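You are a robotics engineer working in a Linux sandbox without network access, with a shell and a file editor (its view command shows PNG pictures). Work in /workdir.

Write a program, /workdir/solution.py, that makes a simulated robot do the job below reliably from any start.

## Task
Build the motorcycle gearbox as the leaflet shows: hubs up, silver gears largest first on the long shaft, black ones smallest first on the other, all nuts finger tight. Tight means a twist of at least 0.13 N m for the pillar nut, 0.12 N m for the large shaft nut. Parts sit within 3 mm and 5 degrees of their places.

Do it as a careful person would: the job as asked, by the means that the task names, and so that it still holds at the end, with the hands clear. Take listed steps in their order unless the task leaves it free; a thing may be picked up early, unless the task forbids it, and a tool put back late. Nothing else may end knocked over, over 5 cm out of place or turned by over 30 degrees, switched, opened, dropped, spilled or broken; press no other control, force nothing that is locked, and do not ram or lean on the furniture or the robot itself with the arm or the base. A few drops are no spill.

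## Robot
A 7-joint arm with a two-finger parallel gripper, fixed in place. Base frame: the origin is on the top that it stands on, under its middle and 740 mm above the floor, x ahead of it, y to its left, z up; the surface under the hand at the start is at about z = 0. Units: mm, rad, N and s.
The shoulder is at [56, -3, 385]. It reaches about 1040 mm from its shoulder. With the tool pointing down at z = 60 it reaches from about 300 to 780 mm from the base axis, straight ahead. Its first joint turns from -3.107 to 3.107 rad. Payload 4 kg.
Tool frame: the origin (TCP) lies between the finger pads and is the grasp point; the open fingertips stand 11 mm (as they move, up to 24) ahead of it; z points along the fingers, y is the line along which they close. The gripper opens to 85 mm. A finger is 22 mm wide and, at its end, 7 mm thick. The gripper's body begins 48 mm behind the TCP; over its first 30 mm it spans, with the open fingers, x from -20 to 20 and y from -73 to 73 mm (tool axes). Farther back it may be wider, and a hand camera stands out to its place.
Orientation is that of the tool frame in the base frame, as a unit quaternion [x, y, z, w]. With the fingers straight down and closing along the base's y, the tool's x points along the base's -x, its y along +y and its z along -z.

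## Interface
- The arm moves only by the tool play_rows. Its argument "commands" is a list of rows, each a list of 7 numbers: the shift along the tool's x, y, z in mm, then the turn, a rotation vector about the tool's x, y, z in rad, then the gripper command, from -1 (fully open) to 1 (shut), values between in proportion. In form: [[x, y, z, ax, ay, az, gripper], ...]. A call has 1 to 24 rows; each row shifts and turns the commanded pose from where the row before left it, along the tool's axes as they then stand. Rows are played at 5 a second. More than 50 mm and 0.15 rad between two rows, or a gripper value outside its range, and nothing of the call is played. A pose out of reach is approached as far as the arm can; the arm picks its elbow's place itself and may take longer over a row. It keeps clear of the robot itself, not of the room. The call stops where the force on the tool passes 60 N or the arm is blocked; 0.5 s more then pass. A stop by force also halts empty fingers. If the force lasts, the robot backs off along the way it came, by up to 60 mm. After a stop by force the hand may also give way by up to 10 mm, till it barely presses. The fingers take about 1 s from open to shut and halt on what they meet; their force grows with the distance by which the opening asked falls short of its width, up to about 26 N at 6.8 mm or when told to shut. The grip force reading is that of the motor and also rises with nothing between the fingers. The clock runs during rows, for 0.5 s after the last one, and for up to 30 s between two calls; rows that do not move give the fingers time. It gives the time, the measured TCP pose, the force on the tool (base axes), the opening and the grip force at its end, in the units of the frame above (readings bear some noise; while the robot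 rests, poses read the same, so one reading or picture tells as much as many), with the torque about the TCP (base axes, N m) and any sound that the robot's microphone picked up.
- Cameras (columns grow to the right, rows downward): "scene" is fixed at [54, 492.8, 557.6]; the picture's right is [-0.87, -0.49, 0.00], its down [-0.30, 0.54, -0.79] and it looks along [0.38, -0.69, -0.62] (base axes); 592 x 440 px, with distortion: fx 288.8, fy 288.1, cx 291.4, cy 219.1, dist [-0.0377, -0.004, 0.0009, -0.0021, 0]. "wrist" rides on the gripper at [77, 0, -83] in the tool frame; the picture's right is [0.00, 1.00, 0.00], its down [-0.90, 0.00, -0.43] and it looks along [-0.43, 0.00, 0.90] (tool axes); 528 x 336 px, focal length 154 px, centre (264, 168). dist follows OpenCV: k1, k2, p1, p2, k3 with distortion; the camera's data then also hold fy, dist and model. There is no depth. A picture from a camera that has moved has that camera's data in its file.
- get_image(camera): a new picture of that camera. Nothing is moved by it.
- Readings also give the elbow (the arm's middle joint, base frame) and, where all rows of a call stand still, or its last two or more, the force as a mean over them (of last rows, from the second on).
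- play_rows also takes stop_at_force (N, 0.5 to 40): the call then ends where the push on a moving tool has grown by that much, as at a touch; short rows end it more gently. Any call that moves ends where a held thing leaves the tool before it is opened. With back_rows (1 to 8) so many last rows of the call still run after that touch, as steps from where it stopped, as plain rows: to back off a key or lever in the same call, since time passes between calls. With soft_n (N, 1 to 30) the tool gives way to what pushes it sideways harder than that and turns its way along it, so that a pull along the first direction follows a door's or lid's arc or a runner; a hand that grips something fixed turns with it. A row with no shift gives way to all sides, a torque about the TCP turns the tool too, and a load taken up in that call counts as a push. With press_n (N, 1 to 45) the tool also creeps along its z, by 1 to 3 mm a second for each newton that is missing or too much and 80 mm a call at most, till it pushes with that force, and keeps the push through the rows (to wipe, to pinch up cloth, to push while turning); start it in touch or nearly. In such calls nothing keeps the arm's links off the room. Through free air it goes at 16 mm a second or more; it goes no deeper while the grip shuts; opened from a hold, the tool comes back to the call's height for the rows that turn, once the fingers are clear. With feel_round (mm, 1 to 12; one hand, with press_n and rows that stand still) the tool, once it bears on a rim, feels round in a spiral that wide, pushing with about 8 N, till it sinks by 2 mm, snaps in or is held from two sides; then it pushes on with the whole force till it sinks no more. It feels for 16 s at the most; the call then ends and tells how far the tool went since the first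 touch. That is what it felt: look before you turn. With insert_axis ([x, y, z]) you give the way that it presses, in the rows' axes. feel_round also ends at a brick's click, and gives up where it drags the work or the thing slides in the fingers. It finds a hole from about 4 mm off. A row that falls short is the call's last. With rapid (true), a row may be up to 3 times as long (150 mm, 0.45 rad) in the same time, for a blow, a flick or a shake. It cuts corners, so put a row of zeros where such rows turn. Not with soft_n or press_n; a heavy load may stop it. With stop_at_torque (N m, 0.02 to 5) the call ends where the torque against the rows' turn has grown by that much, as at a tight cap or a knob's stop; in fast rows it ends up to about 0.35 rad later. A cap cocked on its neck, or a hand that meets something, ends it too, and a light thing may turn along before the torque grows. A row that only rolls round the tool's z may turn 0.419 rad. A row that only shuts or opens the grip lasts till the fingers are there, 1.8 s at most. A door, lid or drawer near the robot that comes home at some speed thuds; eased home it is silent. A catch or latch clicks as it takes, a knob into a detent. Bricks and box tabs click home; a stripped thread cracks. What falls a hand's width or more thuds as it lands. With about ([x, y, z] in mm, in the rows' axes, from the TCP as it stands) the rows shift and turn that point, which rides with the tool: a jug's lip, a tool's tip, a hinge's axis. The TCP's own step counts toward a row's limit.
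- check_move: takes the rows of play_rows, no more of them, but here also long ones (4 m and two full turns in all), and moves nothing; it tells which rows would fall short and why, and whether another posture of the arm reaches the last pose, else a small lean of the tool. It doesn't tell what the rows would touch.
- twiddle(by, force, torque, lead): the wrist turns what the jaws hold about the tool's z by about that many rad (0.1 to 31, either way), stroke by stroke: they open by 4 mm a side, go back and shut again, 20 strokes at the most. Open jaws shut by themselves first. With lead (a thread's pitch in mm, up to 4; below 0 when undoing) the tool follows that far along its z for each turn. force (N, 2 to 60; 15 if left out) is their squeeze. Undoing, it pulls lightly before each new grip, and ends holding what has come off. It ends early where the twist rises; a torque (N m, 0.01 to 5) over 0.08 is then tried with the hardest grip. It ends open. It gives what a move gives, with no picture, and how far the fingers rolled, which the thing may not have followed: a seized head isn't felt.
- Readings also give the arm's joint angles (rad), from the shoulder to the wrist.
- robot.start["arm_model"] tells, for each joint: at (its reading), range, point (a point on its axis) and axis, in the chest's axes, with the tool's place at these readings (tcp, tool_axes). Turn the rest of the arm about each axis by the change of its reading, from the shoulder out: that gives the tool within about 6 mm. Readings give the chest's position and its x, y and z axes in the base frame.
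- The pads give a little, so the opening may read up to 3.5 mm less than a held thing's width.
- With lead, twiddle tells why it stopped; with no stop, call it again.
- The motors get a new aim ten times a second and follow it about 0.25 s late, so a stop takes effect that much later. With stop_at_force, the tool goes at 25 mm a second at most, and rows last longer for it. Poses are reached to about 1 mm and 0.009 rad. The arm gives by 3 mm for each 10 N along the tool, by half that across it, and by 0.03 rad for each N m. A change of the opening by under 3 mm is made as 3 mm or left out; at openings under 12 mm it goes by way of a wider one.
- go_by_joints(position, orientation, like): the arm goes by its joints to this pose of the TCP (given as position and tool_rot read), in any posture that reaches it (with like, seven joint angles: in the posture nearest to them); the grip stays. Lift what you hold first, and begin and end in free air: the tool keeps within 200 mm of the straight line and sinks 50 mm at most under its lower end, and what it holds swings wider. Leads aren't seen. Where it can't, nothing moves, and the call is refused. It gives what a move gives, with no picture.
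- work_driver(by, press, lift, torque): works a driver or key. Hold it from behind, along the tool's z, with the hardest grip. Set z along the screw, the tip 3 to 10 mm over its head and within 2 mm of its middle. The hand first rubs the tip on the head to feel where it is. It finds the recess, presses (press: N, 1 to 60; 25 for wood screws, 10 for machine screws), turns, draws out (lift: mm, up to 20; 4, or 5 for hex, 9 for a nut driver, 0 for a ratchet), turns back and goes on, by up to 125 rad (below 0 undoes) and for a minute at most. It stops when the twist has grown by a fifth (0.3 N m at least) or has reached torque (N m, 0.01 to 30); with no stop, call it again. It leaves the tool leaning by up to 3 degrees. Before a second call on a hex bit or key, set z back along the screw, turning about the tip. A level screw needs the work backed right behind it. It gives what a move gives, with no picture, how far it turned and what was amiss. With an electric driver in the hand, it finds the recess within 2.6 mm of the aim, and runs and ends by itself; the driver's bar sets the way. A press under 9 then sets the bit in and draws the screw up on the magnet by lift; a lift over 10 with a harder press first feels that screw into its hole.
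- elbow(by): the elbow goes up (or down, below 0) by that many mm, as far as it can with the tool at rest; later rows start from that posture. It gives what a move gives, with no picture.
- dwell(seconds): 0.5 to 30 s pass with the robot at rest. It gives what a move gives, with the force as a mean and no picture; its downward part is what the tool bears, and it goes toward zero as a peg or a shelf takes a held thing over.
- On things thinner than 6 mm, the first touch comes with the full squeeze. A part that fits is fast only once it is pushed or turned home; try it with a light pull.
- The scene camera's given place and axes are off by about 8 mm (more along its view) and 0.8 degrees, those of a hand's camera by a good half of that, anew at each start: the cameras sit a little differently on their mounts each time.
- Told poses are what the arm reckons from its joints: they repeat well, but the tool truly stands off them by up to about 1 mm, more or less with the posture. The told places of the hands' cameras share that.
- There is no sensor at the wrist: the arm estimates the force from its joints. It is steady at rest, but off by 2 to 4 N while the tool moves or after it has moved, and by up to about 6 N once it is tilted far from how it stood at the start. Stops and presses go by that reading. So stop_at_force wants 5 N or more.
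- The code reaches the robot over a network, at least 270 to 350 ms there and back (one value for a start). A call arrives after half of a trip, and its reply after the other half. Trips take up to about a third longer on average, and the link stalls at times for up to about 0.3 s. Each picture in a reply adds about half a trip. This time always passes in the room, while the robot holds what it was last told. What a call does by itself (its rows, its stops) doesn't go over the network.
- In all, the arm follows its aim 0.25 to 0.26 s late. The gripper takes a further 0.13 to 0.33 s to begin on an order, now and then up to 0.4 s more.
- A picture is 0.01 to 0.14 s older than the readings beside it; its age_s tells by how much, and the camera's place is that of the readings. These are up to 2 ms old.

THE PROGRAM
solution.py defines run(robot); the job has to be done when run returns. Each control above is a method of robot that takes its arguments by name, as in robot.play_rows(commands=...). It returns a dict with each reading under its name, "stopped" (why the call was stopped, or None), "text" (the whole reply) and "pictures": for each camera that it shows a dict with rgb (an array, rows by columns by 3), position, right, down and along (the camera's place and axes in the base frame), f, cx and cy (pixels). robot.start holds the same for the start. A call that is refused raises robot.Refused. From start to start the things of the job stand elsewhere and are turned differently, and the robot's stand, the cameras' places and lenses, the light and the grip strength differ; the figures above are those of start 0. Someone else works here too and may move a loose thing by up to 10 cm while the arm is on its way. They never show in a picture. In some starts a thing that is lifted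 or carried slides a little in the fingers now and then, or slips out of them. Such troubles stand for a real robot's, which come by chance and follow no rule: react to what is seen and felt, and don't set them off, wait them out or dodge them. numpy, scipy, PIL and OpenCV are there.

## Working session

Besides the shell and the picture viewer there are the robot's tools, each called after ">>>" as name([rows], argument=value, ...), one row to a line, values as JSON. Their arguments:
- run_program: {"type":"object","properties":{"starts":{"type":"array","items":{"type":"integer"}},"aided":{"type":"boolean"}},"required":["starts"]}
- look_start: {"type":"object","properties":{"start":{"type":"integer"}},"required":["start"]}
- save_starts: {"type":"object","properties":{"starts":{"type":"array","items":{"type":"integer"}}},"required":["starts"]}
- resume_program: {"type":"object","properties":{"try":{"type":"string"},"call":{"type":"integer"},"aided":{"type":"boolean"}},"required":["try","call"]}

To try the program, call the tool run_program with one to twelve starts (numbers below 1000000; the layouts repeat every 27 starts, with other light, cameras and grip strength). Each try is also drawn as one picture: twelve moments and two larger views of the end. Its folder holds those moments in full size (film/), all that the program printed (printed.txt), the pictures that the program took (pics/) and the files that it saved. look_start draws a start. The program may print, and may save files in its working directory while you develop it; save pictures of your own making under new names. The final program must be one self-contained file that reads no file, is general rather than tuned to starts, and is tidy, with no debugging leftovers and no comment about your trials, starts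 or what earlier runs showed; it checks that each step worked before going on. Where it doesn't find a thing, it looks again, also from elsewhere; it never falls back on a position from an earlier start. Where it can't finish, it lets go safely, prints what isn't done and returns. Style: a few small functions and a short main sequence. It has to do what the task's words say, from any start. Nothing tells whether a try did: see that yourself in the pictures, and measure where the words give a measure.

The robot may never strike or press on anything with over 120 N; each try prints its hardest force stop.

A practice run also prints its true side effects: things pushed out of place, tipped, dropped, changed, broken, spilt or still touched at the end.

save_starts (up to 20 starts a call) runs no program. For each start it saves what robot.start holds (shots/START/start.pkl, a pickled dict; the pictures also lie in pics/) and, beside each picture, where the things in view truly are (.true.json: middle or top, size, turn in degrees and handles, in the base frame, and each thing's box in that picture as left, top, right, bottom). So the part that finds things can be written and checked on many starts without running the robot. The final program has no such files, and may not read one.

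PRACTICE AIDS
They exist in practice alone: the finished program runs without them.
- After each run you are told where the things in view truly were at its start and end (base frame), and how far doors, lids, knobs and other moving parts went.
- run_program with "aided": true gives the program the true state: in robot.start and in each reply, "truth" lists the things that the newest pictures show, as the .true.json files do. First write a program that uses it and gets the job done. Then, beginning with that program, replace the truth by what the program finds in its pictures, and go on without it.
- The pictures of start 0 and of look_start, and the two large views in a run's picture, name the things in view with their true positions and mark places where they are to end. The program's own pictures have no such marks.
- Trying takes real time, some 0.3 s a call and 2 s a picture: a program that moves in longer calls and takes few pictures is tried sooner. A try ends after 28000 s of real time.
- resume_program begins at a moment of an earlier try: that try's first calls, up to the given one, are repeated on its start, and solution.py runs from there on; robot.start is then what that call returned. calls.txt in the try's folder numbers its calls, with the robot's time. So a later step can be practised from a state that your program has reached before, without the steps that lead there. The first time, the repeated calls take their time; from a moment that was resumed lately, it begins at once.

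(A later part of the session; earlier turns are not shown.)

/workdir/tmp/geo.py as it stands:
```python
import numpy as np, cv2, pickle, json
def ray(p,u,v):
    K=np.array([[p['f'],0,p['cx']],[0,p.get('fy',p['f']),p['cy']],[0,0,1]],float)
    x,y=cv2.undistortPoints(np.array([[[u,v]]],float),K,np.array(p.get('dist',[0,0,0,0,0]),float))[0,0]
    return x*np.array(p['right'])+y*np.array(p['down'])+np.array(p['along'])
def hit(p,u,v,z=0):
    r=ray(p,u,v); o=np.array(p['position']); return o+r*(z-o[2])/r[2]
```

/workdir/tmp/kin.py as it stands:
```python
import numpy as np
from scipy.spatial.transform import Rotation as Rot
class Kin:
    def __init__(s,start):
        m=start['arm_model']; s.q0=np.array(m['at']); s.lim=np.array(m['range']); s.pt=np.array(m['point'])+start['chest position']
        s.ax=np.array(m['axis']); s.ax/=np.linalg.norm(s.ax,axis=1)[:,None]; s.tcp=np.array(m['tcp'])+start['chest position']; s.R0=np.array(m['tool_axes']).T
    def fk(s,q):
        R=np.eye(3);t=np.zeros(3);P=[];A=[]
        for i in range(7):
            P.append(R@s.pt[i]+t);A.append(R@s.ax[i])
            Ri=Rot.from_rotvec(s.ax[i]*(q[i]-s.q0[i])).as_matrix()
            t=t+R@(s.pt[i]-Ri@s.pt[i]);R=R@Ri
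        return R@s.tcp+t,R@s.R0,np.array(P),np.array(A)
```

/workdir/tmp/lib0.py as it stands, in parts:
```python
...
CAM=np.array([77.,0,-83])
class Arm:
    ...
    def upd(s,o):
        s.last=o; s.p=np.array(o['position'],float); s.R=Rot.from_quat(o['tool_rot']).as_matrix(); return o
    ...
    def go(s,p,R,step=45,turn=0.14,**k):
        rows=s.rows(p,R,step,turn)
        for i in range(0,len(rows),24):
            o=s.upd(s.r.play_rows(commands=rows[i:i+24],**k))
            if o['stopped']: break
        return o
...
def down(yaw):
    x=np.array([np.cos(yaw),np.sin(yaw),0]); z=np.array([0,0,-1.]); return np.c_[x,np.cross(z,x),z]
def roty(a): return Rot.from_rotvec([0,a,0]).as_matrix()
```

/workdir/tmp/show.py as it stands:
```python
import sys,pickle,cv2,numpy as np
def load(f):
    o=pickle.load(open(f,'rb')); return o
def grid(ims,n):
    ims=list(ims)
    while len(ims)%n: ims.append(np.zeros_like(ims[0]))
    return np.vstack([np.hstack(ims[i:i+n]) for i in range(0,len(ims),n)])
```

View /workdir/tmp/a.png

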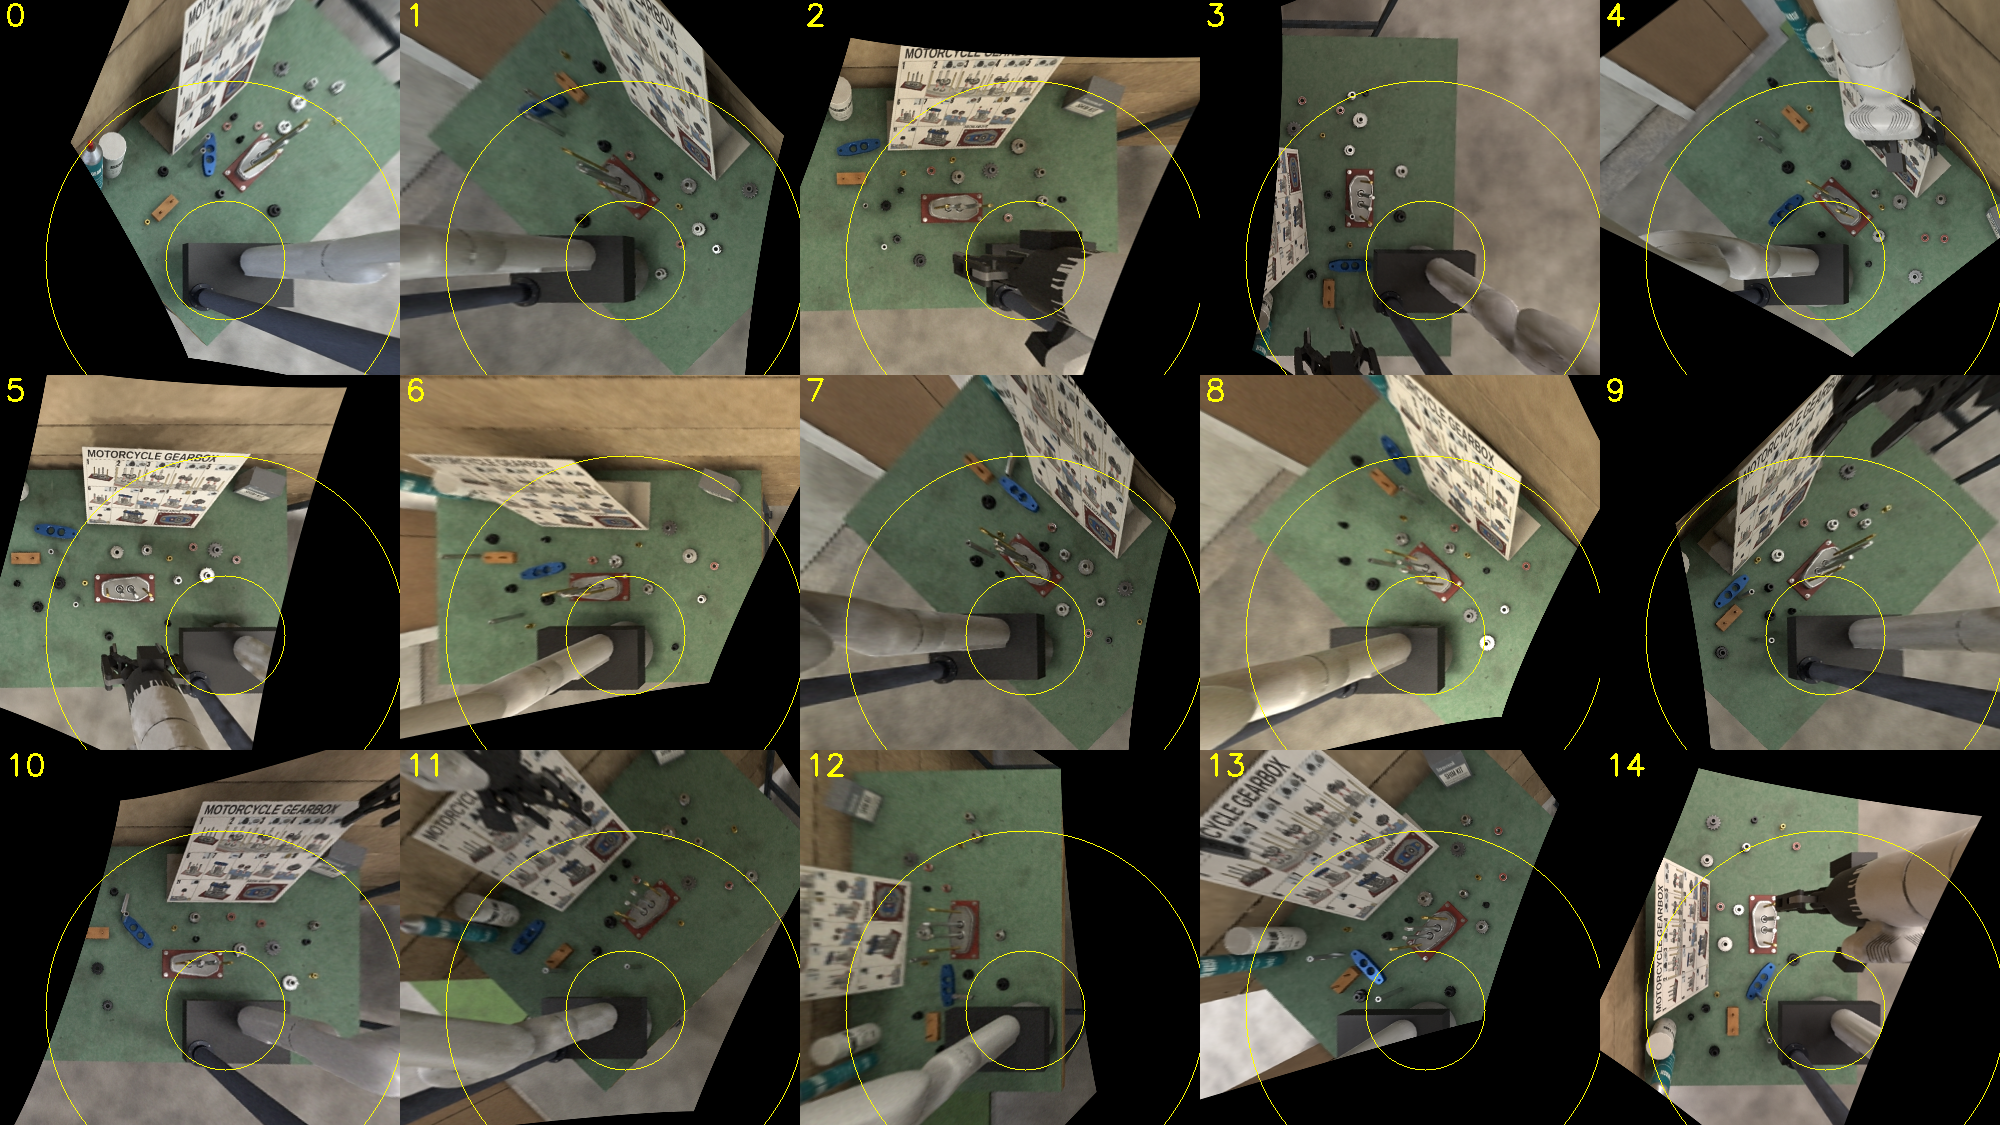

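```bash
cd /workdir; cat >> tmp/geo.py <<'E'
def proj(p,P):
    c=(np.asarray(P,float)-p['position'])@np.c_[p['right'],p['down'],p['along']]
    x=c[...,0]/c[...,2];y=c[...,1]/c[...,2];r2=x*x+y*y;k=p.get('dist',[0]*5)
    f=1+k[0]*r2+k[1]*r2*r2
    u=p['cx']+p['f']*(x*f+2*k[2]*x*y+k[3]*(r2+2*x*x));v=p['cy']+p.get('fy',p['f'])*(y*f+k[2]*(r2+2*y*y)+2*k[3]*x*y)
    u=np.where((c[...,2]<1)|(r2>4.5),-9,u)
    return np.stack([u,v],-1)
def rect(p,x0,x1,y0,y1,z,res):
    X,Y=np.meshgrid(np.arange(x1,x0,-res*1.),np.arange(y1,y0,-res*1.),indexing='ij')
    uv=proj(p,np.stack([X,Y,0*X+z],-1)).astype('f4')
    return cv2.remap(p['rgb'][:,:,::-1],uv[...,0],uv[...,1],1),X,Y
E
python3 - <<'E'
import sys; sys.path.insert(0,'tmp')
from geo import *; from show import grid
np.set_printoptions(precision=0,suppress=True,linewidth=200)
ims=[]
for s in range(27):
    p=pickle.load(open(f'shots/{s}/start.pkl','rb'))['pictures']['scene']
    im,X,Y=rect(p,-100,900,-600,700,6,2)
    b,g,r=[im[...,i].astype(float)+3 for i in range(3)]
    m=((r>1.6*g)&(g<1.35*b)).astype('u1')
    m2=cv2.morphologyEx(m,cv2.MORPH_CLOSE,np.ones((9,9)))
    n,l,st,_=cv2.connectedComponentsWithStats(m2)
    out=[]
    for i in np.argsort(-st[1:,4])[:3]+1:
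        pts=np.c_[X[l==i],Y[l==i]].astype('f4'); (cx,cy),(w,h),a=cv2.minAreaRect(pts)
        if w<h: w,h,a=h,w,a+90
        if w>180:
            e=np.array([np.cos(np.radians(a)),np.sin(np.radians(a))]);c=np.array([cx-60,cy])
            out.append((np.array([cx,cy,w,h,a]),np.array([np.linalg.norm(c+k*e) for k in(-70,-21,21,70)])))
    print(s,out)
    if s in (0,1,2,3,4,6,7,9,19,21,24,25):
        im,X,Y=rect(p,-250,250,-250,250,100,1)
        for k in range(0,500,50): im[k,::4]=(0,255,255);im[::4,k]=(0,255,255)
        ims.append(im)
cv2.imwrite('tmp/a.png',grid(ims,4))
E
```

```text
0 []
1 [(array([349., -13., 249., 110.,  45.]), array([248., 276., 304., 340.]))]
2 [(array([270., 299., 237., 111.,  91.]), array([311., 348., 382., 423.]))]
3 []
4 [(array([274., -74., 228., 105.,  45.]), array([206., 218., 236., 264.]))]
5 [(array([251., 405., 231., 108.,  91.]), array([386., 429., 467., 511.]))]
6 [(array([256.,  96., 228., 104.,  90.]), array([198., 210., 228., 257.]))]
7 [(array([338., -32., 243., 112.,  45.]), array([242., 267., 293., 327.]))]
8 [(array([312., -37., 231., 106.,  45.]), array([220., 243., 268., 302.]))]
9 []
10 []
11 [(array([ 462., -102.,  229.,  107.,  135.]), array([476., 433., 397., 356.]))]
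12 [(array([383., 228., 226.,  88., 180.]), array([454., 413., 378., 341.]))]
13 [(array([376., -52., 232., 109., 136.]), array([380., 337., 303., 266.]))]
14 []
15 []
16 [(array([ 551., -196.,  230.,  104.,  180.]), array([594., 548., 509., 464.]))]
17 []
18 [(array([467., 133., 238., 110.,  45.]), array([367., 410., 447., 492.]))]
19 [(array([330., -31., 242., 116.,  45.]), array([235., 260., 286., 321.]))]
20 []
21 []
22 [(array([328., -19., 228., 105.,  45.]), array([228., 255., 282., 319.]))]
23 []
24 []
25 [(array([139., 223., 232., 109., 136.]), array([217., 229., 246., 273.]))]
26 [(array([504.,  34., 232.,  98.,   1.]), array([376., 425., 466., 515.]))]
```

View /workdir/tmp/a.png

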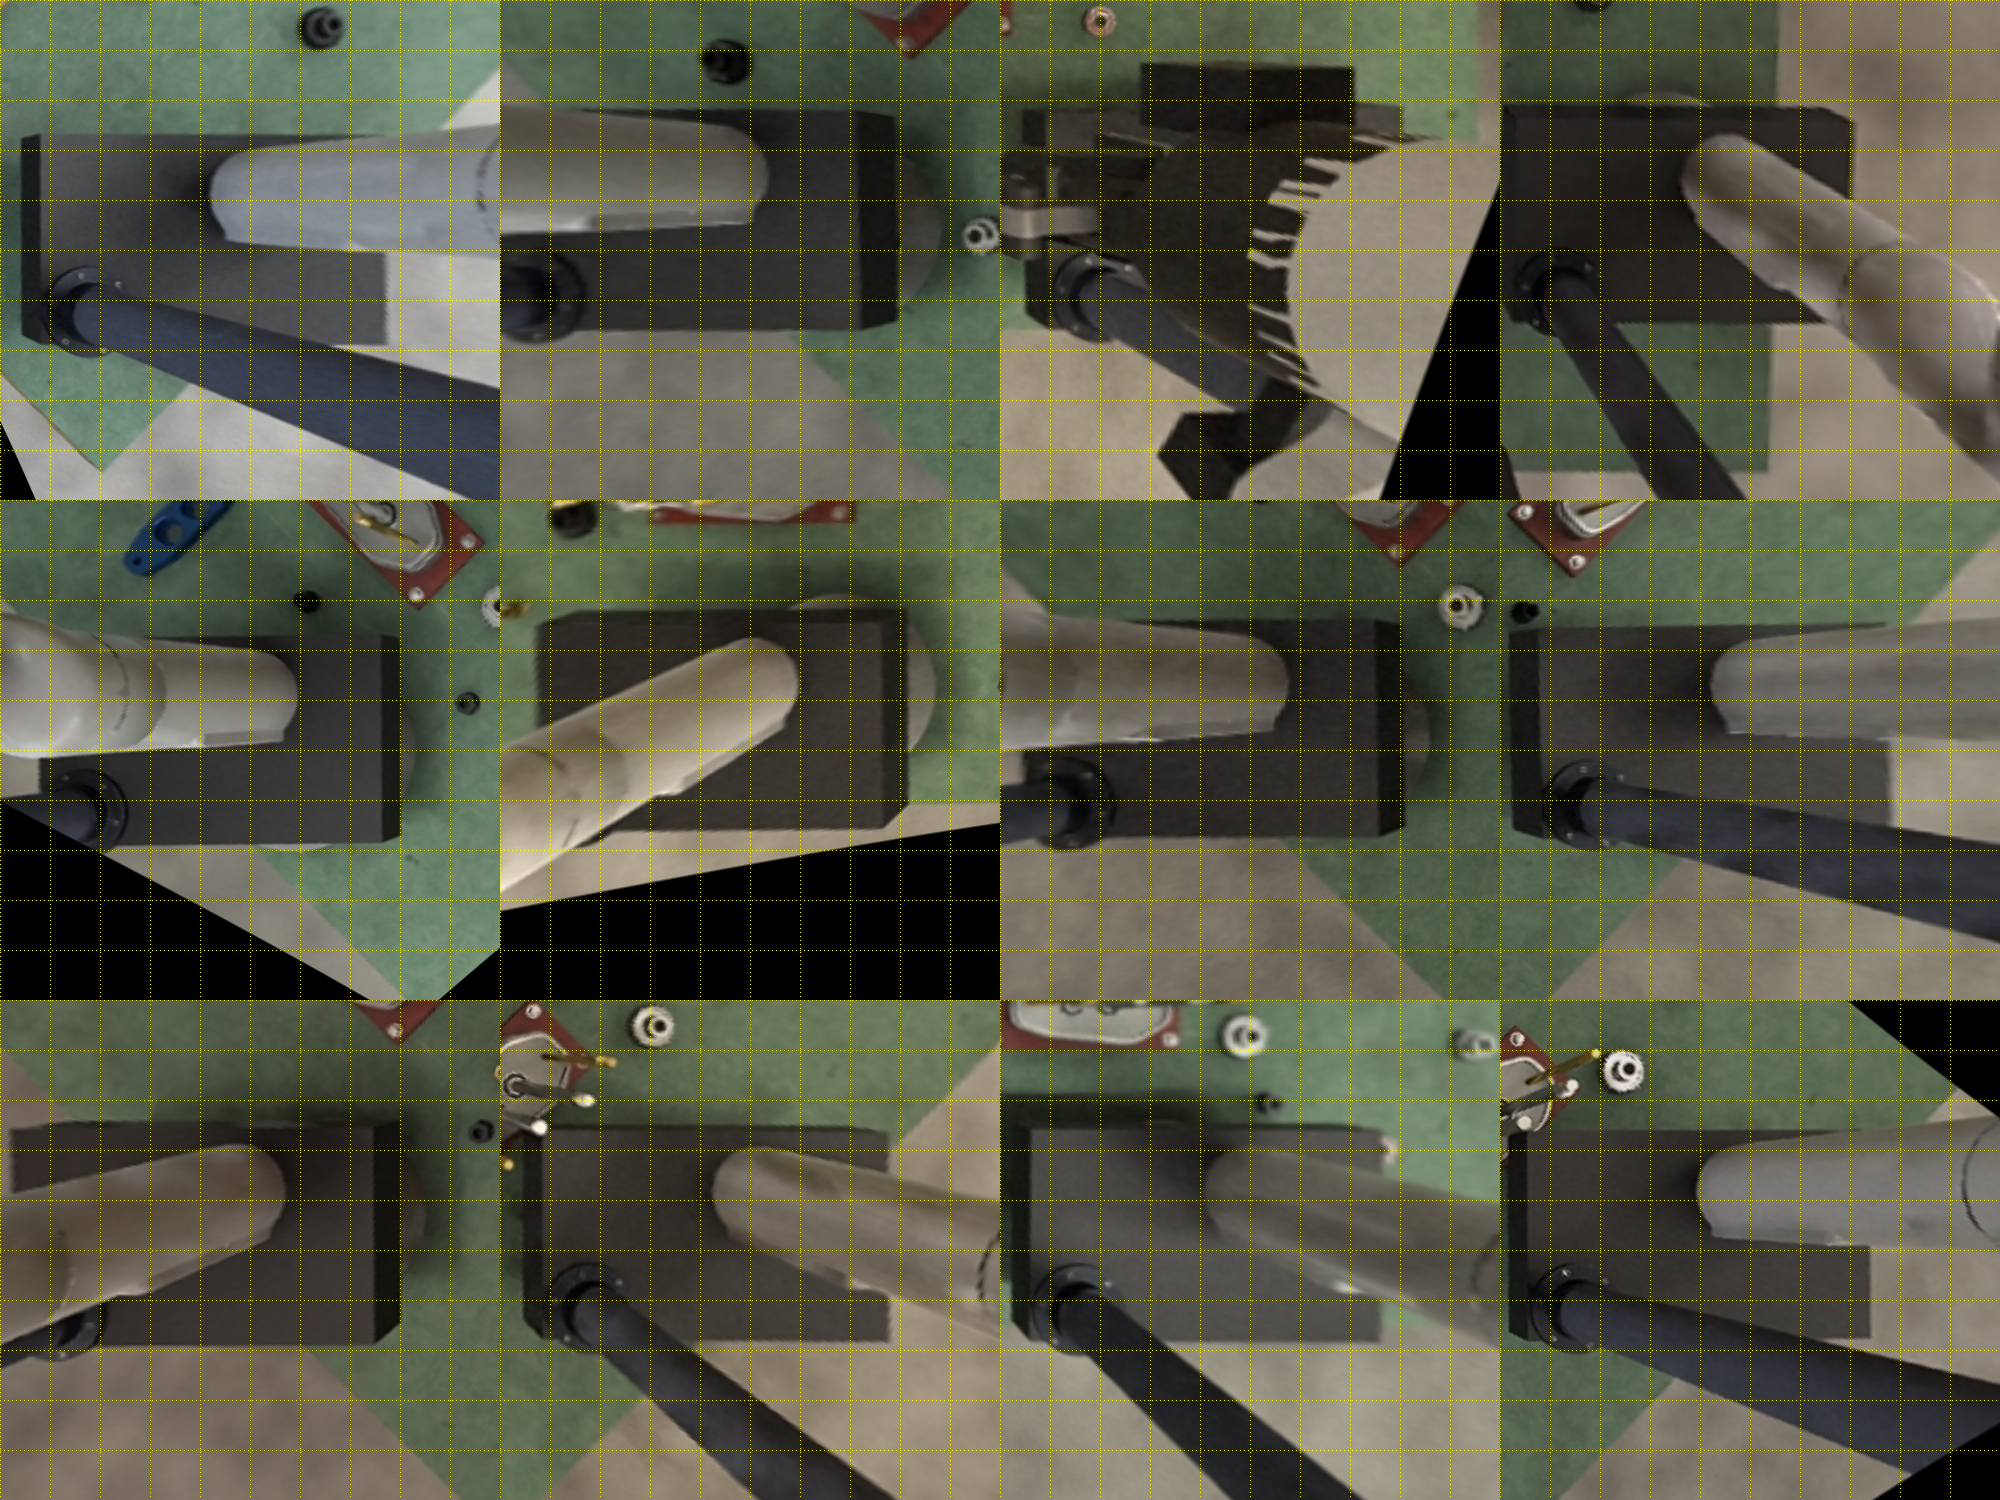

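```bash
cd /workdir; cat >> tmp/lib0.py <<'E'
SH=np.array([60.,0,385]); L1,L2,L3=420.8,314.4,309.6
def rz(a): return Rot.from_rotvec([0,0,a]).as_matrix()
def ik(p,R):
    W=np.asarray(p)-L3*R[:,2]-SH; h=np.hypot(W[0],W[1]); d=np.linalg.norm(W)
    c=(d*d-L1*L1-L2*L2)/(2*L1*L2)
    q4=np.arccos(np.clip(c,-1,1)); q1=np.arctan2(W[1],W[0])
    q2=np.arctan2(h,W[2])-np.arctan2(L2*np.sin(q4),L1+L2*np.cos(q4))
    M=(rz(q1)@roty(q2+q4)).T@R@rz(np.pi).T
    q6=np.arccos(M[2,2]); q5=np.arctan2(M[1,2],M[0,2]); q7=np.arctan2(M[2,1],-M[2,0])
    return np.array([q1,q2,0,q4,-q5,q6,-q7])
def gj(a,p,R):
    q=ik(p,R)
    return a.upd(a.r.go_by_joints(position=[float(v) for v in p],orientation=[float(v) for v in Rot.from_matrix(R).as_quat()],like=[float(v) for v in q]))
E
python3 - <<'E'
import sys; sys.path.insert(0,'tmp')
from kin import *; from lib0 import *
np.set_printoptions(precision=2,suppress=True,linewidth=200)
K=Kin(pickle.load(open('shots/0/start.pkl','rb')))
for p,R in (([400,100,100],down(1)),([300,-300,50],down(-1)@roty(.4)),([800,0,20],down(.5)@roty(.6))):
    q=ik(p,R);pp,RR,_,_=K.fk(q);print(q,pp-p,Rot.from_matrix(RR.T@R).as_rotvec())
E
cat tmp/lib0.py > solution.py; cat >> solution.py <<'E'
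def run(robot):
    a=Arm(robot)
    B=np.array([376,-52,0.])
    k=0; T=time.time()
    def shot(p,R,name):
        c=a.last['clock']; t=time.time()
        o=gj(a,p,R); t1=time.time()
        if o['stopped'] or name=='b0': print(o['text'])
        im=robot.get_image(camera='wrist')
        pickle.dump(dict(o,pictures=im['pictures']),open(name+'.pkl','wb'))
        print(name,np.round(a.p-p,1),np.round(ik(p,R),2),a.last['joint angles'],round(o['clock']-c,1),round(t1-t,1),round(time.time()-t1,1))
    for yaw in (135,90,45,0,-45,-90,-135):
        R=down(np.radians(yaw))
        for h,off in ((260,-30),(175,-10)):
            shot(B+[0,0,h]+R@[off,0,0],R,f'b{k}'); k+=1
    for yaw,t in ((45,0.5),(45,-0.7),(-135,-0.8),(-45,-0.7)):
        R=down(np.radians(yaw))@roty(t)
        c=B+[0,0,90]-200*(R@[-0.43,0,0.9])
        a.go(a.p+[0,0,60],a.R)
        try: shot(c-R@CAM,R,f'b{k}'); k+=1
        except robot.Refused as e: print(e)
    gj(a,[400,0,300],down(0))
    for r in (300,295,290,280,260):
        for z in (150,):
            print(r,robot.check_move(commands=[[r-400,0,300-z,0,0,0,-1]])['text'])
    print(time.time()-T)
E
```

```text
[ 0.29  0.68  0.    2.17 -0.    0.29  0.71] [-0.48  1.21 -0.06] [-0.  0. -0.]
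[-0.85  0.91  0.    2.45  3.04  0.62  3.08] [ 0.37  0.5  -0.09] [ 0.  0. -0.]
[-0.14  1.24  0.    1.24 -1.14  0.38  1.66] [0.2  1.03 0.06] [ 0.  0. -0.]
```

>>> run_program(starts=[13,67,94])

```text
start 13: the program ran to its end; ended at 89 s after 46 calls; force stops 0; side effects: none; picture: runs/006_start13/film.png
truly, at the start (base frame, mm): largest silver gear middle [519.0, 8.0, 9.0], turned -163.0 degrees; smallest black gear middle [436.0, 72.0, 9.0], turned -43.0 degrees; large silver gear middle [407.0, -217.0, 9.0], turned 116.0 degrees; small black gear middle [374.0, 157.0, 9.0], turned -81.0 degrees; small silver gear middle [830.0, -156.0, 9.0], turned 11.0 degrees; large black gear middle [151.0, -88.0, 9.0], turned 21.0 degrees; smallest silver gear middle [537.0, -145.0, 9.0], turned -78.0 degrees; largest black gear middle [137.0, 267.0, 9.0], turned -98.0 degrees; pillar sleeve middle [159.0, 112.0, 38.0], turned -58.0 degrees; red shaft bearing middle [787.0, -284.0, 5.0], turned 1.0 degrees; pillar sleeve middle [301.0, 349.0, 38.0], turned 30.0 degrees; red shaft bearing middle [604.0, -300.0, 5.0], turned -159.0 degrees; bearing bridge middle [253.0, 234.0, 6.0], turned 42.0 degrees; front sprocket middle [718.0, -120.0, 8.0], turned -79.0 degrees; pillar nut middle [401.0, 320.0, 6.0], turned -84.0 degrees; pillar nut middle [604.0, -201.0, 6.0], turned 71.0 degrees
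truly, at the end (base frame, mm): largest silver gear middle [519.0, 8.0, 9.0], turned -163.0 degrees; smallest black gear middle [436.0, 72.0, 9.0], turned -43.0 degrees; large silver gear middle [407.0, -217.0, 9.0], turned 116.0 degrees; small black gear middle [374.0, 157.0, 9.0], turned -81.0 degrees; small silver gear middle [830.0, -156.0, 9.0], turned 11.0 degrees; large black gear middle [151.0, -88.0, 9.0], turned 21.0 degrees; smallest silver gear middle [537.0, -145.0, 9.0], turned -78.0 degrees; largest black gear middle [137.0, 267.0, 9.0], turned -98.0 degrees; pillar sleeve middle [159.0, 112.0, 38.0], turned -58.0 degrees; red shaft bearing middle [787.0, -284.0, 5.0], turned 1.0 degrees; pillar sleeve middle [301.0, 349.0, 38.0], turned 30.0 degrees; red shaft bearing middle [604.0, -300.0, 5.0], turned -159.0 degrees; bearing bridge middle [253.0, 234.0, 6.0], turned 42.0 degrees; front sprocket middle [718.0, -120.0, 8.0], turned -79.0 degrees; pillar nut middle [401.0, 320.0, 6.0], turned -84.0 degrees; pillar nut middle [604.0, -201.0, 6.0], turned 71.0 degrees
0.18  0.45  0.    2.21 -0.    0.48  2.54] [-0.213, 0.452, -0.038, 2.211, 0.037, 0.48, 2.503] 2.6 1.8 1.8
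b2 [ 0.2 -0.4  0.2] [-0.25  0.25  0.    2.11 -0.    0.78  1.82] [-0.26, 0.25, 0.002, 2.11, -0.002, 0.778, 1.833] 3.7 2.7 1.3
b3 [-0.3 -0.3  0. ] [-0.19  0.44  0.    2.23 -0.    0.47  1.76] [-0.206, 0.443, -0.01, 2.231, 0.009, 0.469, 1.759] 2.7 1.7 1.7
b4 [-0.1  0.  -0.1] [-0.24  0.21  0.    2.17 -0.    0.76  1.03] [-0.241, 0.209, 0.005, 2.169, 0.003, 0.766, 1.026] 3.7 2.5 1.2
b5 [-0.5  0.3 -0.3] [-0.19  0.43  0.    2.25 -0.    0.45  0.97] [-0.19, 0.435, -0.002, 2.251, 0.009, 0.461, 0.965] 2.5 1.6 1.7
b6 [-0.1  0.  -0.1] [-0.18  0.18  0.    2.21 -0.    0.75  0.18] [-0.134, 0.176, 0.059, 2.213, -0.017, 0.749, 0.208] 3.8 3.0 1.4
b7 [-0.2  0.1 -0.7] [-0.17  0.43  0.    2.27 -0.    0.45  0.17] [-0.173, 0.429, 0.002, 2.265, -0.003, 0.449, 0.182] 2.5 1.7 1.7
b8 [ 0.   0.2 -0.1] [-0.1   0.19  0.    2.19 -0.    0.76 -0.68] [-0.091, 0.19, 0.024, 2.194, -0.01, 0.756, -0.663] 4.1 3.2 1.3
b9 [ 0.2 -0.7 -0.3] [-0.14  0.43  0.    2.26 -0.    0.45 -0.64] [-0.134, 0.429, 0.024, 2.262, -0.033, 0.449, -0.599] 2.5 1.6 1.6
b10 [-0.2 -0.4  0.3] [-0.07  0.23  0.    2.14 -0.    0.77 -1.5 ] [-0.056, 0.229, 0.026, 2.138, -0.014, 0.771, -1.48] 4.1 2.8 1.2
b11 [-0.1 -0.3 -0.6] [-0.13  0.44  0.    2.24 -0.    0.46 -1.44] [-0.117, 0.438, 0.031, 2.243, -0.038, 0.459, -1.391] 2.5 1.9 1.7
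b12 [-0.4 -0.   0.5] [-0.09  0.28  0.    2.07 -0.    0.79 -2.27] [-0.065, 0.272, 0.038, 2.073, -0.017, 0.796, -2.241] 4.1 3.6 1.3
b13 [-0.6  0.1 -0.5] [-0.14  0.45  0.    2.22 -0.    0.47 -2.22] [-0.155, 0.45, -0.016, 2.22, 0.01, 0.473, -2.222] 2.6 2.0 1.4
b14 [0.2 0.4 0.3] [-0.79  0.48  0.    2.45 -1.2   0.54  2.72] [-0.803, 0.478, -0.019, 2.449, -1.187, 0.532, 2.702] 15.2 14.9 1.8
b15 [-0.1  0.1  0. ] [0.27 0.91 0.   1.57 0.34 1.31 0.32] [0.265, 0.908, 0.002, 1.574, 0.337, 1.304, 0.325] 6.9 6.3 2.4
b16 [0.  0.3 0.4] [-1.19  0.79  0.    2.4  -1.21  0.78  0.07] [-1.183, 0.792, 0.017, 2.407, -1.222, 0.794, 0.08] 5.7 5.2 1.7
b17 [0.6 0.2 0.2] [-0.45  0.97  0.    1.42 -0.22  1.43 -0.23] [-0.438, 0.963, 0.014, 1.424, -0.225, 1.428, -0.223] 3.5 3.1 1.8
300 every row is in reach
295 every row is in reach
290 every row is in reach
280 every row is in reach
260 would fall short: row 1 (row 1: joint 4 at its end (1 is at the shoulder); short by 30.0 mm and 0.0 rad; no clear posture reaches the last pose from here; it does with the tool turned by [-0.192, 0.192, 0.0] rad about the base axes)
102.96848583221436

start 67: the program ran to its end; ended at 85 s after 46 calls; force stops 0; side effects: none; picture: runs/006_start67/film.png
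truly, at the start (base frame, mm): largest silver gear middle [519.0, 8.0, 9.0], turned -163.0 degrees; smallest black gear middle [436.0, 72.0, 9.0], turned -43.0 degrees; large silver gear middle [407.0, -217.0, 9.0], turned 116.0 degrees; small black gear middle [374.0, 157.0, 9.0], turned -81.0 degrees; small silver gear middle [830.0, -156.0, 9.0], turned 11.0 degrees; large black gear middle [151.0, -88.0, 9.0], turned 21.0 degrees; smallest silver gear middle [537.0, -145.0, 9.0], turned -78.0 degrees; largest black gear middle [137.0, 267.0, 9.0], turned -98.0 degrees; pillar sleeve middle [159.0, 112.0, 38.0], turned -58.0 degrees; red shaft bearing middle [787.0, -284.0, 5.0], turned 1.0 degrees; pillar sleeve middle [301.0, 349.0, 38.0], turned 30.0 degrees; red shaft bearing middle [604.0, -300.0, 5.0], turned -159.0 degrees; bearing bridge middle [253.0, 234.0, 6.0], turned 42.0 degrees; front sprocket middle [718.0, -120.0, 8.0], turned -79.0 degrees; pillar nut middle [401.0, 320.0, 6.0], turned -84.0 degrees; pillar nut middle [604.0, -201.0, 6.0], turned 71.0 degrees
truly, at the end (base frame, mm): largest silver gear middle [519.0, 8.0, 9.0], turned -163.0 degrees; smallest black gear middle [436.0, 72.0, 9.0], turned -43.0 degrees; large silver gear middle [407.0, -217.0, 9.0], turned 116.0 degrees; small black gear middle [374.0, 157.0, 9.0], turned -81.0 degrees; small silver gear middle [830.0, -156.0, 9.0], turned 11.0 degrees; large black gear middle [151.0, -88.0, 9.0], turned 21.0 degrees; smallest silver gear middle [537.0, -145.0, 9.0], turned -78.0 degrees; largest black gear middle [137.0, 267.0, 9.0], turned -98.0 degrees; pillar sleeve middle [159.0, 112.0, 38.0], turned -58.0 degrees; red shaft bearing middle [787.0, -284.0, 5.0],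 turned 1.0 degrees; pillar sleeve middle [301.0, 349.0, 38.0], turned 30.0 degrees; red shaft bearing middle [604.0, -300.0, 5.0], turned -159.0 degrees; bearing bridge middle [253.0, 234.0, 6.0], turned 42.0 degrees; front sprocket middle [718.0, -120.0, 8.0], turned -79.0 degrees; pillar nut middle [401.0, 320.0, 6.0], turned -84.0 degrees; pillar nut middle [604.0, -201.0, 6.0], turned 71.0 degrees
0.2 -0.5] [-0.18  0.45  0.    2.21 -0.    0.48  2.54] [-0.216, 0.456, -0.04, 2.208, 0.037, 0.482, 2.508] 2.4 1.8 1.6
b2 [-0.2  0.4  0.2] [-0.25  0.25  0.    2.11 -0.    0.78  1.82] [-0.265, 0.248, -0.009, 2.11, 0.002, 0.78, 1.827] 3.4 2.6 1.1
b3 [0.3 0.5 0. ] [-0.19  0.44  0.    2.23 -0.    0.47  1.76] [-0.209, 0.442, -0.017, 2.232, 0.016, 0.464, 1.752] 2.3 1.9 1.6
b4 [-0.5 -0.2  0.1] [-0.24  0.21  0.    2.17 -0.    0.76  1.03] [-0.232, 0.208, 0.016, 2.169, -0.002, 0.768, 1.037] 3.5 2.3 1.1
b5 [-0.1 -0.1  0. ] [-0.19  0.43  0.    2.25 -0.    0.45  0.97] [-0.187, 0.433, 0.007, 2.251, 0.0, 0.459, 0.979] 2.4 1.8 1.6
b6 [ 0.2 -0.7 -0.3] [-0.18  0.18  0.    2.21 -0.    0.75  0.18] [-0.131, 0.178, 0.063, 2.211, -0.014, 0.749, 0.206] 3.7 3.0 1.1
b7 [ 0.1  0.  -0.4] [-0.17  0.43  0.    2.27 -0.    0.45  0.17] [-0.171, 0.428, 0.0, 2.267, 0.003, 0.445, 0.173] 2.3 1.8 1.5
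b8 [ 0.3 -0.1 -0.3] [-0.1   0.19  0.    2.19 -0.    0.76 -0.68] [-0.059, 0.194, 0.058, 2.19, -0.014, 0.763, -0.658] 4.1 3.2 1.2
b9 [ 0.5 -0.2 -0.3] [-0.14  0.43  0.    2.26 -0.    0.45 -0.64] [-0.14, 0.431, 0.012, 2.258, -0.009, 0.454, -0.625] 2.3 1.6 1.5
b10 [0.2 0.1 0.5] [-0.07  0.23  0.    2.14 -0.    0.77 -1.5 ] [-0.063, 0.23, 0.009, 2.136, 0.0, 0.773, -1.497] 4.0 2.5 1.1
b11 [-0.2  0.4  0.1] [-0.13  0.44  0.    2.24 -0.    0.46 -1.44] [-0.115, 0.436, 0.024, 2.244, -0.021, 0.457, -1.414] 2.4 1.8 1.5
b12 [0.2 0.1 0.1] [-0.09  0.28  0.    2.07 -0.    0.79 -2.27] [-0.054, 0.272, 0.045, 2.077, -0.012, 0.789, -2.244] 3.8 3.1 1.1
b13 [ 0.  -0.2 -0.2] [-0.14  0.45  0.    2.22 -0.    0.47 -2.22] [-0.138, 0.449, 0.002, 2.22, 0.007, 0.473, -2.225] 2.4 1.8 1.6
b14 [-0.   0.1  0.4] [-0.79  0.48  0.    2.45 -1.2   0.54  2.72] [-0.803, 0.478, -0.017, 2.45, -1.19, 0.532, 2.707] 15.2 12.8 1.6
b15 [-0.1  0.1 -0.1] [0.27 0.91 0.   1.57 0.34 1.31 0.32] [0.272, 0.908, 0.012, 1.576, 0.333, 1.3, 0.328] 6.8 6.1 2.1
b16 [ 0.  -0.2  0.1] [-1.19  0.79  0.    2.4  -1.21  0.78  0.07] [-1.171, 0.789, 0.03, 2.405, -1.22, 0.799, 0.08] 5.5 4.7 1.7
b17 [-0.2 -0.2 -0.7] [-0.45  0.97  0.    1.42 -0.22  1.43 -0.23] [-0.436, 0.965, 0.021, 1.424, -0.23, 1.429, -0.216] 3.4 3.3 1.7
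300 every row is in reach
295 every row is in reach
290 every row is in reach
280 every row is in reach
260 would fall short: row 1 (row 1: joint 4 at its end (1 is at the shoulder); short by 30.0 mm and 0.0 rad; no clear posture reaches the last pose from here; it does with the tool turned by [-0.192, 0.192, 0.0] rad about the base axes)
95.69700169563293

start 94: the program ran to its end; ended at 89 s after 46 calls; force stops 0; side effects: none; picture: runs/006_start94/film.png
truly, at the start (base frame, mm): largest silver gear middle [519.0, 8.0, 9.0], turned -163.0 degrees; smallest black gear middle [436.0, 72.0, 9.0], turned -43.0 degrees; large silver gear middle [407.0, -217.0, 9.0], turned 116.0 degrees; small black gear middle [374.0, 157.0, 9.0], turned -81.0 degrees; small silver gear middle [830.0, -156.0, 9.0], turned 11.0 degrees; large black gear middle [151.0, -88.0, 9.0], turned 21.0 degrees; smallest silver gear middle [537.0, -145.0, 9.0], turned -78.0 degrees; largest black gear middle [137.0, 267.0, 9.0], turned -98.0 degrees; pillar sleeve middle [159.0, 112.0, 38.0], turned -58.0 degrees; red shaft bearing middle [787.0, -284.0, 5.0], turned 1.0 degrees; pillar sleeve middle [301.0, 349.0, 38.0], turned 30.0 degrees; red shaft bearing middle [604.0, -300.0, 5.0], turned -159.0 degrees; bearing bridge middle [253.0, 234.0, 6.0], turned 42.0 degrees; front sprocket middle [718.0, -120.0, 8.0], turned -79.0 degrees; pillar nut middle [401.0, 320.0, 6.0], turned -84.0 degrees; pillar nut middle [604.0, -201.0, 6.0], turned 71.0 degrees
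truly, at the end (base frame, mm): largest silver gear middle [519.0, 8.0, 9.0], turned -163.0 degrees; smallest black gear middle [436.0, 72.0, 9.0], turned -43.0 degrees; large silver gear middle [407.0, -217.0, 9.0], turned 116.0 degrees; small black gear middle [374.0, 157.0, 9.0], turned -81.0 degrees; small silver gear middle [830.0, -156.0, 9.0], turned 11.0 degrees; large black gear middle [151.0, -88.0, 9.0], turned 21.0 degrees; smallest silver gear middle [537.0, -145.0, 9.0], turned -78.0 degrees; largest black gear middle [137.0, 267.0, 9.0], turned -98.0 degrees; pillar sleeve middle [159.0, 112.0, 38.0], turned -58.0 degrees; red shaft bearing middle [787.0, -284.0, 5.0], turned 1.0 degrees; pillar sleeve middle [301.0, 349.0, 38.0], turned 30.0 degrees; red shaft bearing middle [604.0, -300.0, 5.0], turned -159.0 degrees; bearing bridge middle [253.0, 234.0, 6.0], turned 42.0 degrees; front sprocket middle [718.0, -120.0, 8.0], turned -79.0 degrees; pillar nut middle [401.0, 320.0, 6.0], turned -84.0 degrees; pillar nut middle [604.0, -201.0, 6.0], turned 71.0 degrees
0.18  0.45  0.    2.21 -0.    0.48  2.54] [-0.213, 0.454, -0.038, 2.211, 0.037, 0.478, 2.501] 2.6 1.7 1.5
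b2 [ 0.1 -0.1  0. ] [-0.25  0.25  0.    2.11 -0.    0.78  1.82] [-0.244, 0.25, 0.016, 2.11, -0.005, 0.778, 1.833] 3.6 2.4 1.2
b3 [-0.1 -0.3 -0.3] [-0.19  0.44  0.    2.23 -0.    0.47  1.76] [-0.197, 0.443, 0.002, 2.234, 0.002, 0.464, 1.766] 2.6 1.8 1.7
b4 [0.  0.  0.2] [-0.24  0.21  0.    2.17 -0.    0.76  1.03] [-0.234, 0.204, 0.014, 2.175, 0.0, 0.759, 1.037] 3.6 2.6 1.5
b5 [-0.2  0.1  0.1] [-0.19  0.43  0.    2.25 -0.    0.45  0.97] [-0.187, 0.431, 0.005, 2.255, 0.002, 0.454, 0.979] 2.6 1.8 1.8
b6 [0.3 0.1 0.6] [-0.18  0.18  0.    2.21 -0.    0.75  0.18] [-0.145, 0.176, 0.049, 2.21, -0.017, 0.752, 0.204] 3.8 2.8 1.0
b7 [ 0.  -0.2 -0.3] [-0.17  0.43  0.    2.27 -0.    0.45  0.17] [-0.175, 0.428, 0.003, 2.269, -0.01, 0.443, 0.187] 2.6 2.0 1.8
b8 [-0.2  0.2  0.3] [-0.1   0.19  0.    2.19 -0.    0.76 -0.68] [-0.072, 0.19, 0.038, 2.194, -0.007, 0.757, -0.67] 4.0 2.6 1.1
b9 [-0.  -0.4 -0.3] [-0.14  0.43  0.    2.26 -0.    0.45 -0.64] [-0.119, 0.429, 0.038, 2.262, -0.033, 0.452, -0.602] 2.9 2.0 1.6
b10 [-0.2  0.3 -0.1] [-0.07  0.23  0.    2.14 -0.    0.77 -1.5 ] [-0.082, 0.23, -0.007, 2.138, -0.002, 0.77, -1.491] 4.2 2.7 1.0
b11 [-0.3 -0.2 -0.6] [-0.13  0.44  0.    2.24 -0.    0.46 -1.44] [-0.134, 0.438, 0.007, 2.243, -0.014, 0.459, -1.412] 2.5 1.9 1.7
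b12 [-0.2  0.2 -0.2] [-0.09  0.28  0.    2.07 -0.    0.79 -2.27] [-0.087, 0.272, 0.005, 2.075, 0.002, 0.791, -2.265] 4.1 3.4 1.1
b13 [-0.2 -0.2 -0.1] [-0.14  0.45  0.    2.22 -0.    0.47 -2.22] [-0.152, 0.449, -0.016, 2.22, 0.019, 0.471, -2.236] 2.6 1.9 1.6
b14 [-0.  -0.   0.1] [-0.79  0.48  0.    2.45 -1.2   0.54  2.72] [-0.808, 0.48, -0.023, 2.445, -1.18, 0.534, 2.702] 15.3 13.0 1.7
b15 [ 0.  -0.6  0. ] [0.27 0.91 0.   1.57 0.34 1.31 0.32] [0.265, 0.908, 0.005, 1.573, 0.335, 1.304, 0.326] 6.9 6.0 2.2
b16 [-0.1  0.3  0.5] [-1.19  0.79  0.    2.4  -1.21  0.78  0.07] [-1.169, 0.789, 0.033, 2.407, -1.222, 0.803, 0.079] 5.5 4.9 1.7
b17 [ 0.3  0.2 -0.1] [-0.45  0.97  0.    1.42 -0.22  1.43 -0.23] [-0.436, 0.969, 0.017, 1.417, -0.225, 1.438, -0.222] 3.5 2.9 2.1
300 every row is in reach
295 every row is in reach
290 every row is in reach
280 every row is in reach
260 would fall short: row 1 (row 1: joint 4 at its end (1 is at the shoulder); short by 30.0 mm and 0.0 rad; no clear posture reaches the last pose from here; it does with the tool turned by [-0.192, 0.192, 0.0] rad about the base axes)
97.51505398750305
```

```bash
cd /workdir; ls -la --time-style=full-iso runs/; cat runs/*start67/printed.txt
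```

```text
total 32
drwxr-xr-x 8 agent agent 4096 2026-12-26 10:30:52.614706493 +0000 .
drwxr-xr-x 7 agent agent 4096 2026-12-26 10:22:12.270684546 +0000 ..
drwxr-xr-x 3 agent agent 4096 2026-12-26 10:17:49.593880456 +0000 002_start1
drwxr-xr-x 4 agent agent 4096 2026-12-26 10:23:18.962687359 +0000 004_start13
drwxr-xr-x 4 agent agent 4096 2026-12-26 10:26:51.722696333 +0000 005_start40
drwxr-xr-x 4 agent agent 4096 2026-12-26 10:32:47.054711320 +0000 006_start13
drwxr-xr-x 4 agent agent 4096 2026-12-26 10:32:39.126710986 +0000 006_start67
drwxr-xr-x 4 agent agent 4096 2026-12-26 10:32:40.654711050 +0000 006_start94
clock: 3.8
position: [396.8, -73.4, 259.6]
tool_rot: [0.381, 0.925, 0.0, -0.001]
force: [0.9, 1.7, -2.0]
moment: [-0.41, 0.22, 0.02]
gripper_width: 85.3
grip_force: 0.0
joint angles: [-0.246, 0.29, -0.033, 2.053, 0.012, 0.801, 2.566]
elbow: [175.0, -33.9, 788.0]
chest position: [0.1, -0.1, 384.8]
chest axes: [[1.0, 0.0, 0.0], [0.0, 1.0, 0.0], [0.0, 0.0, 1.0]]
b0 [-0.4 -0.2 -0.4] [-0.21  0.29  0.    2.05 -0.    0.8   2.57] [-0.246, 0.29, -0.033, 2.053, 0.012, 0.801, 2.566] 3.8 3.4 1.2
b1 [ 0.2 -0.2 -0.5] [-0.18  0.45  0.    2.21 -0.    0.48  2.54] [-0.216, 0.456, -0.04, 2.208, 0.037, 0.482, 2.508] 2.4 1.8 1.6
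b2 [-0.2  0.4  0.2] [-0.25  0.25  0.    2.11 -0.    0.78  1.82] [-0.265, 0.248, -0.009, 2.11, 0.002, 0.78, 1.827] 3.4 2.6 1.1
b3 [0.3 0.5 0. ] [-0.19  0.44  0.    2.23 -0.    0.47  1.76] [-0.209, 0.442, -0.017, 2.232, 0.016, 0.464, 1.752] 2.3 1.9 1.6
b4 [-0.5 -0.2  0.1] [-0.24  0.21  0.    2.17 -0.    0.76  1.03] [-0.232, 0.208, 0.016, 2.169, -0.002, 0.768, 1.037] 3.5 2.3 1.1
b5 [-0.1 -0.1  0. ] [-0.19  0.43  0.    2.25 -0.    0.45  0.97] [-0.187, 0.433, 0.007, 2.251, 0.0, 0.459, 0.979] 2.4 1.8 1.6
b6 [ 0.2 -0.7 -0.3] [-0.18  0.18  0.    2.21 -0.    0.75  0.18] [-0.131, 0.178, 0.063, 2.211, -0.014, 0.749, 0.206] 3.7 3.0 1.1
b7 [ 0.1  0.  -0.4] [-0.17  0.43  0.    2.27 -0.    0.45  0.17] [-0.171, 0.428, 0.0, 2.267, 0.003, 0.445, 0.173] 2.3 1.8 1.5
b8 [ 0.3 -0.1 -0.3] [-0.1   0.19  0.    2.19 -0.    0.76 -0.68] [-0.059, 0.194, 0.058, 2.19, -0.014, 0.763, -0.658] 4.1 3.2 1.2
b9 [ 0.5 -0.2 -0.3] [-0.14  0.43  0.    2.26 -0.    0.45 -0.64] [-0.14, 0.431, 0.012, 2.258, -0.009, 0.454, -0.625] 2.3 1.6 1.5
b10 [0.2 0.1 0.5] [-0.07  0.23  0.    2.14 -0.    0.77 -1.5 ] [-0.063, 0.23, 0.009, 2.136, 0.0, 0.773, -1.497] 4.0 2.5 1.1
b11 [-0.2  0.4  0.1] [-0.13  0.44  0.    2.24 -0.    0.46 -1.44] [-0.115, 0.436, 0.024, 2.244, -0.021, 0.457, -1.414] 2.4 1.8 1.5
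b12 [0.2 0.1 0.1] [-0.09  0.28  0.    2.07 -0.    0.79 -2.27] [-0.054, 0.272, 0.045, 2.077, -0.012, 0.789, -2.244] 3.8 3.1 1.1
b13 [ 0.  -0.2 -0.2] [-0.14  0.45  0.    2.22 -0.    0.47 -2.22] [-0.138, 0.449, 0.002, 2.22, 0.007, 0.473, -2.225] 2.4 1.8 1.6
b14 [-0.   0.1  0.4] [-0.79  0.48  0.    2.45 -1.2   0.54  2.72] [-0.803, 0.478, -0.017, 2.45, -1.19, 0.532, 2.707] 15.2 12.8 1.6
b15 [-0.1  0.1 -0.1] [0.27 0.91 0.   1.57 0.34 1.31 0.32] [0.272, 0.908, 0.012, 1.576, 0.333, 1.3, 0.328] 6.8 6.1 2.1
b16 [ 0.  -0.2  0.1] [-1.19  0.79  0.    2.4  -1.21  0.78  0.07] [-1.171, 0.789, 0.03, 2.405, -1.22, 0.799, 0.08] 5.5 4.7 1.7
b17 [-0.2 -0.2 -0.7] [-0.45  0.97  0.    1.42 -0.22  1.43 -0.23] [-0.436, 0.965, 0.021, 1.424, -0.23, 1.429, -0.216] 3.4 3.3 1.7
300 every row is in reach
295 every row is in reach
290 every row is in reach
280 every row is in reach
260 would fall short: row 1 (row 1: joint 4 at its end (1 is at the shoulder); short by 30.0 mm and 0.0 rad; no clear posture reaches the last pose from here; it does with the tool turned by [-0.192, 0.192, 0.0] rad about the base axes)
95.69700169563293
```

```bash
cd /workdir; python3 - <<'E'
import sys; sys.path.insert(0,'tmp')
from show import *
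D='runs/006_start67/'
ims=[cv2.resize(load(D+n+'.pkl')['pictures']['wrist']['rgb'][50:270,150:380,::-1],None,fx=4,fy=4,interpolation=cv2.INTER_CUBIC) for n in ('b14','b15','b16','b17')]
cv2.imwrite('tmp/a.png',grid(ims,2))
E
```

```text
(no output)
```

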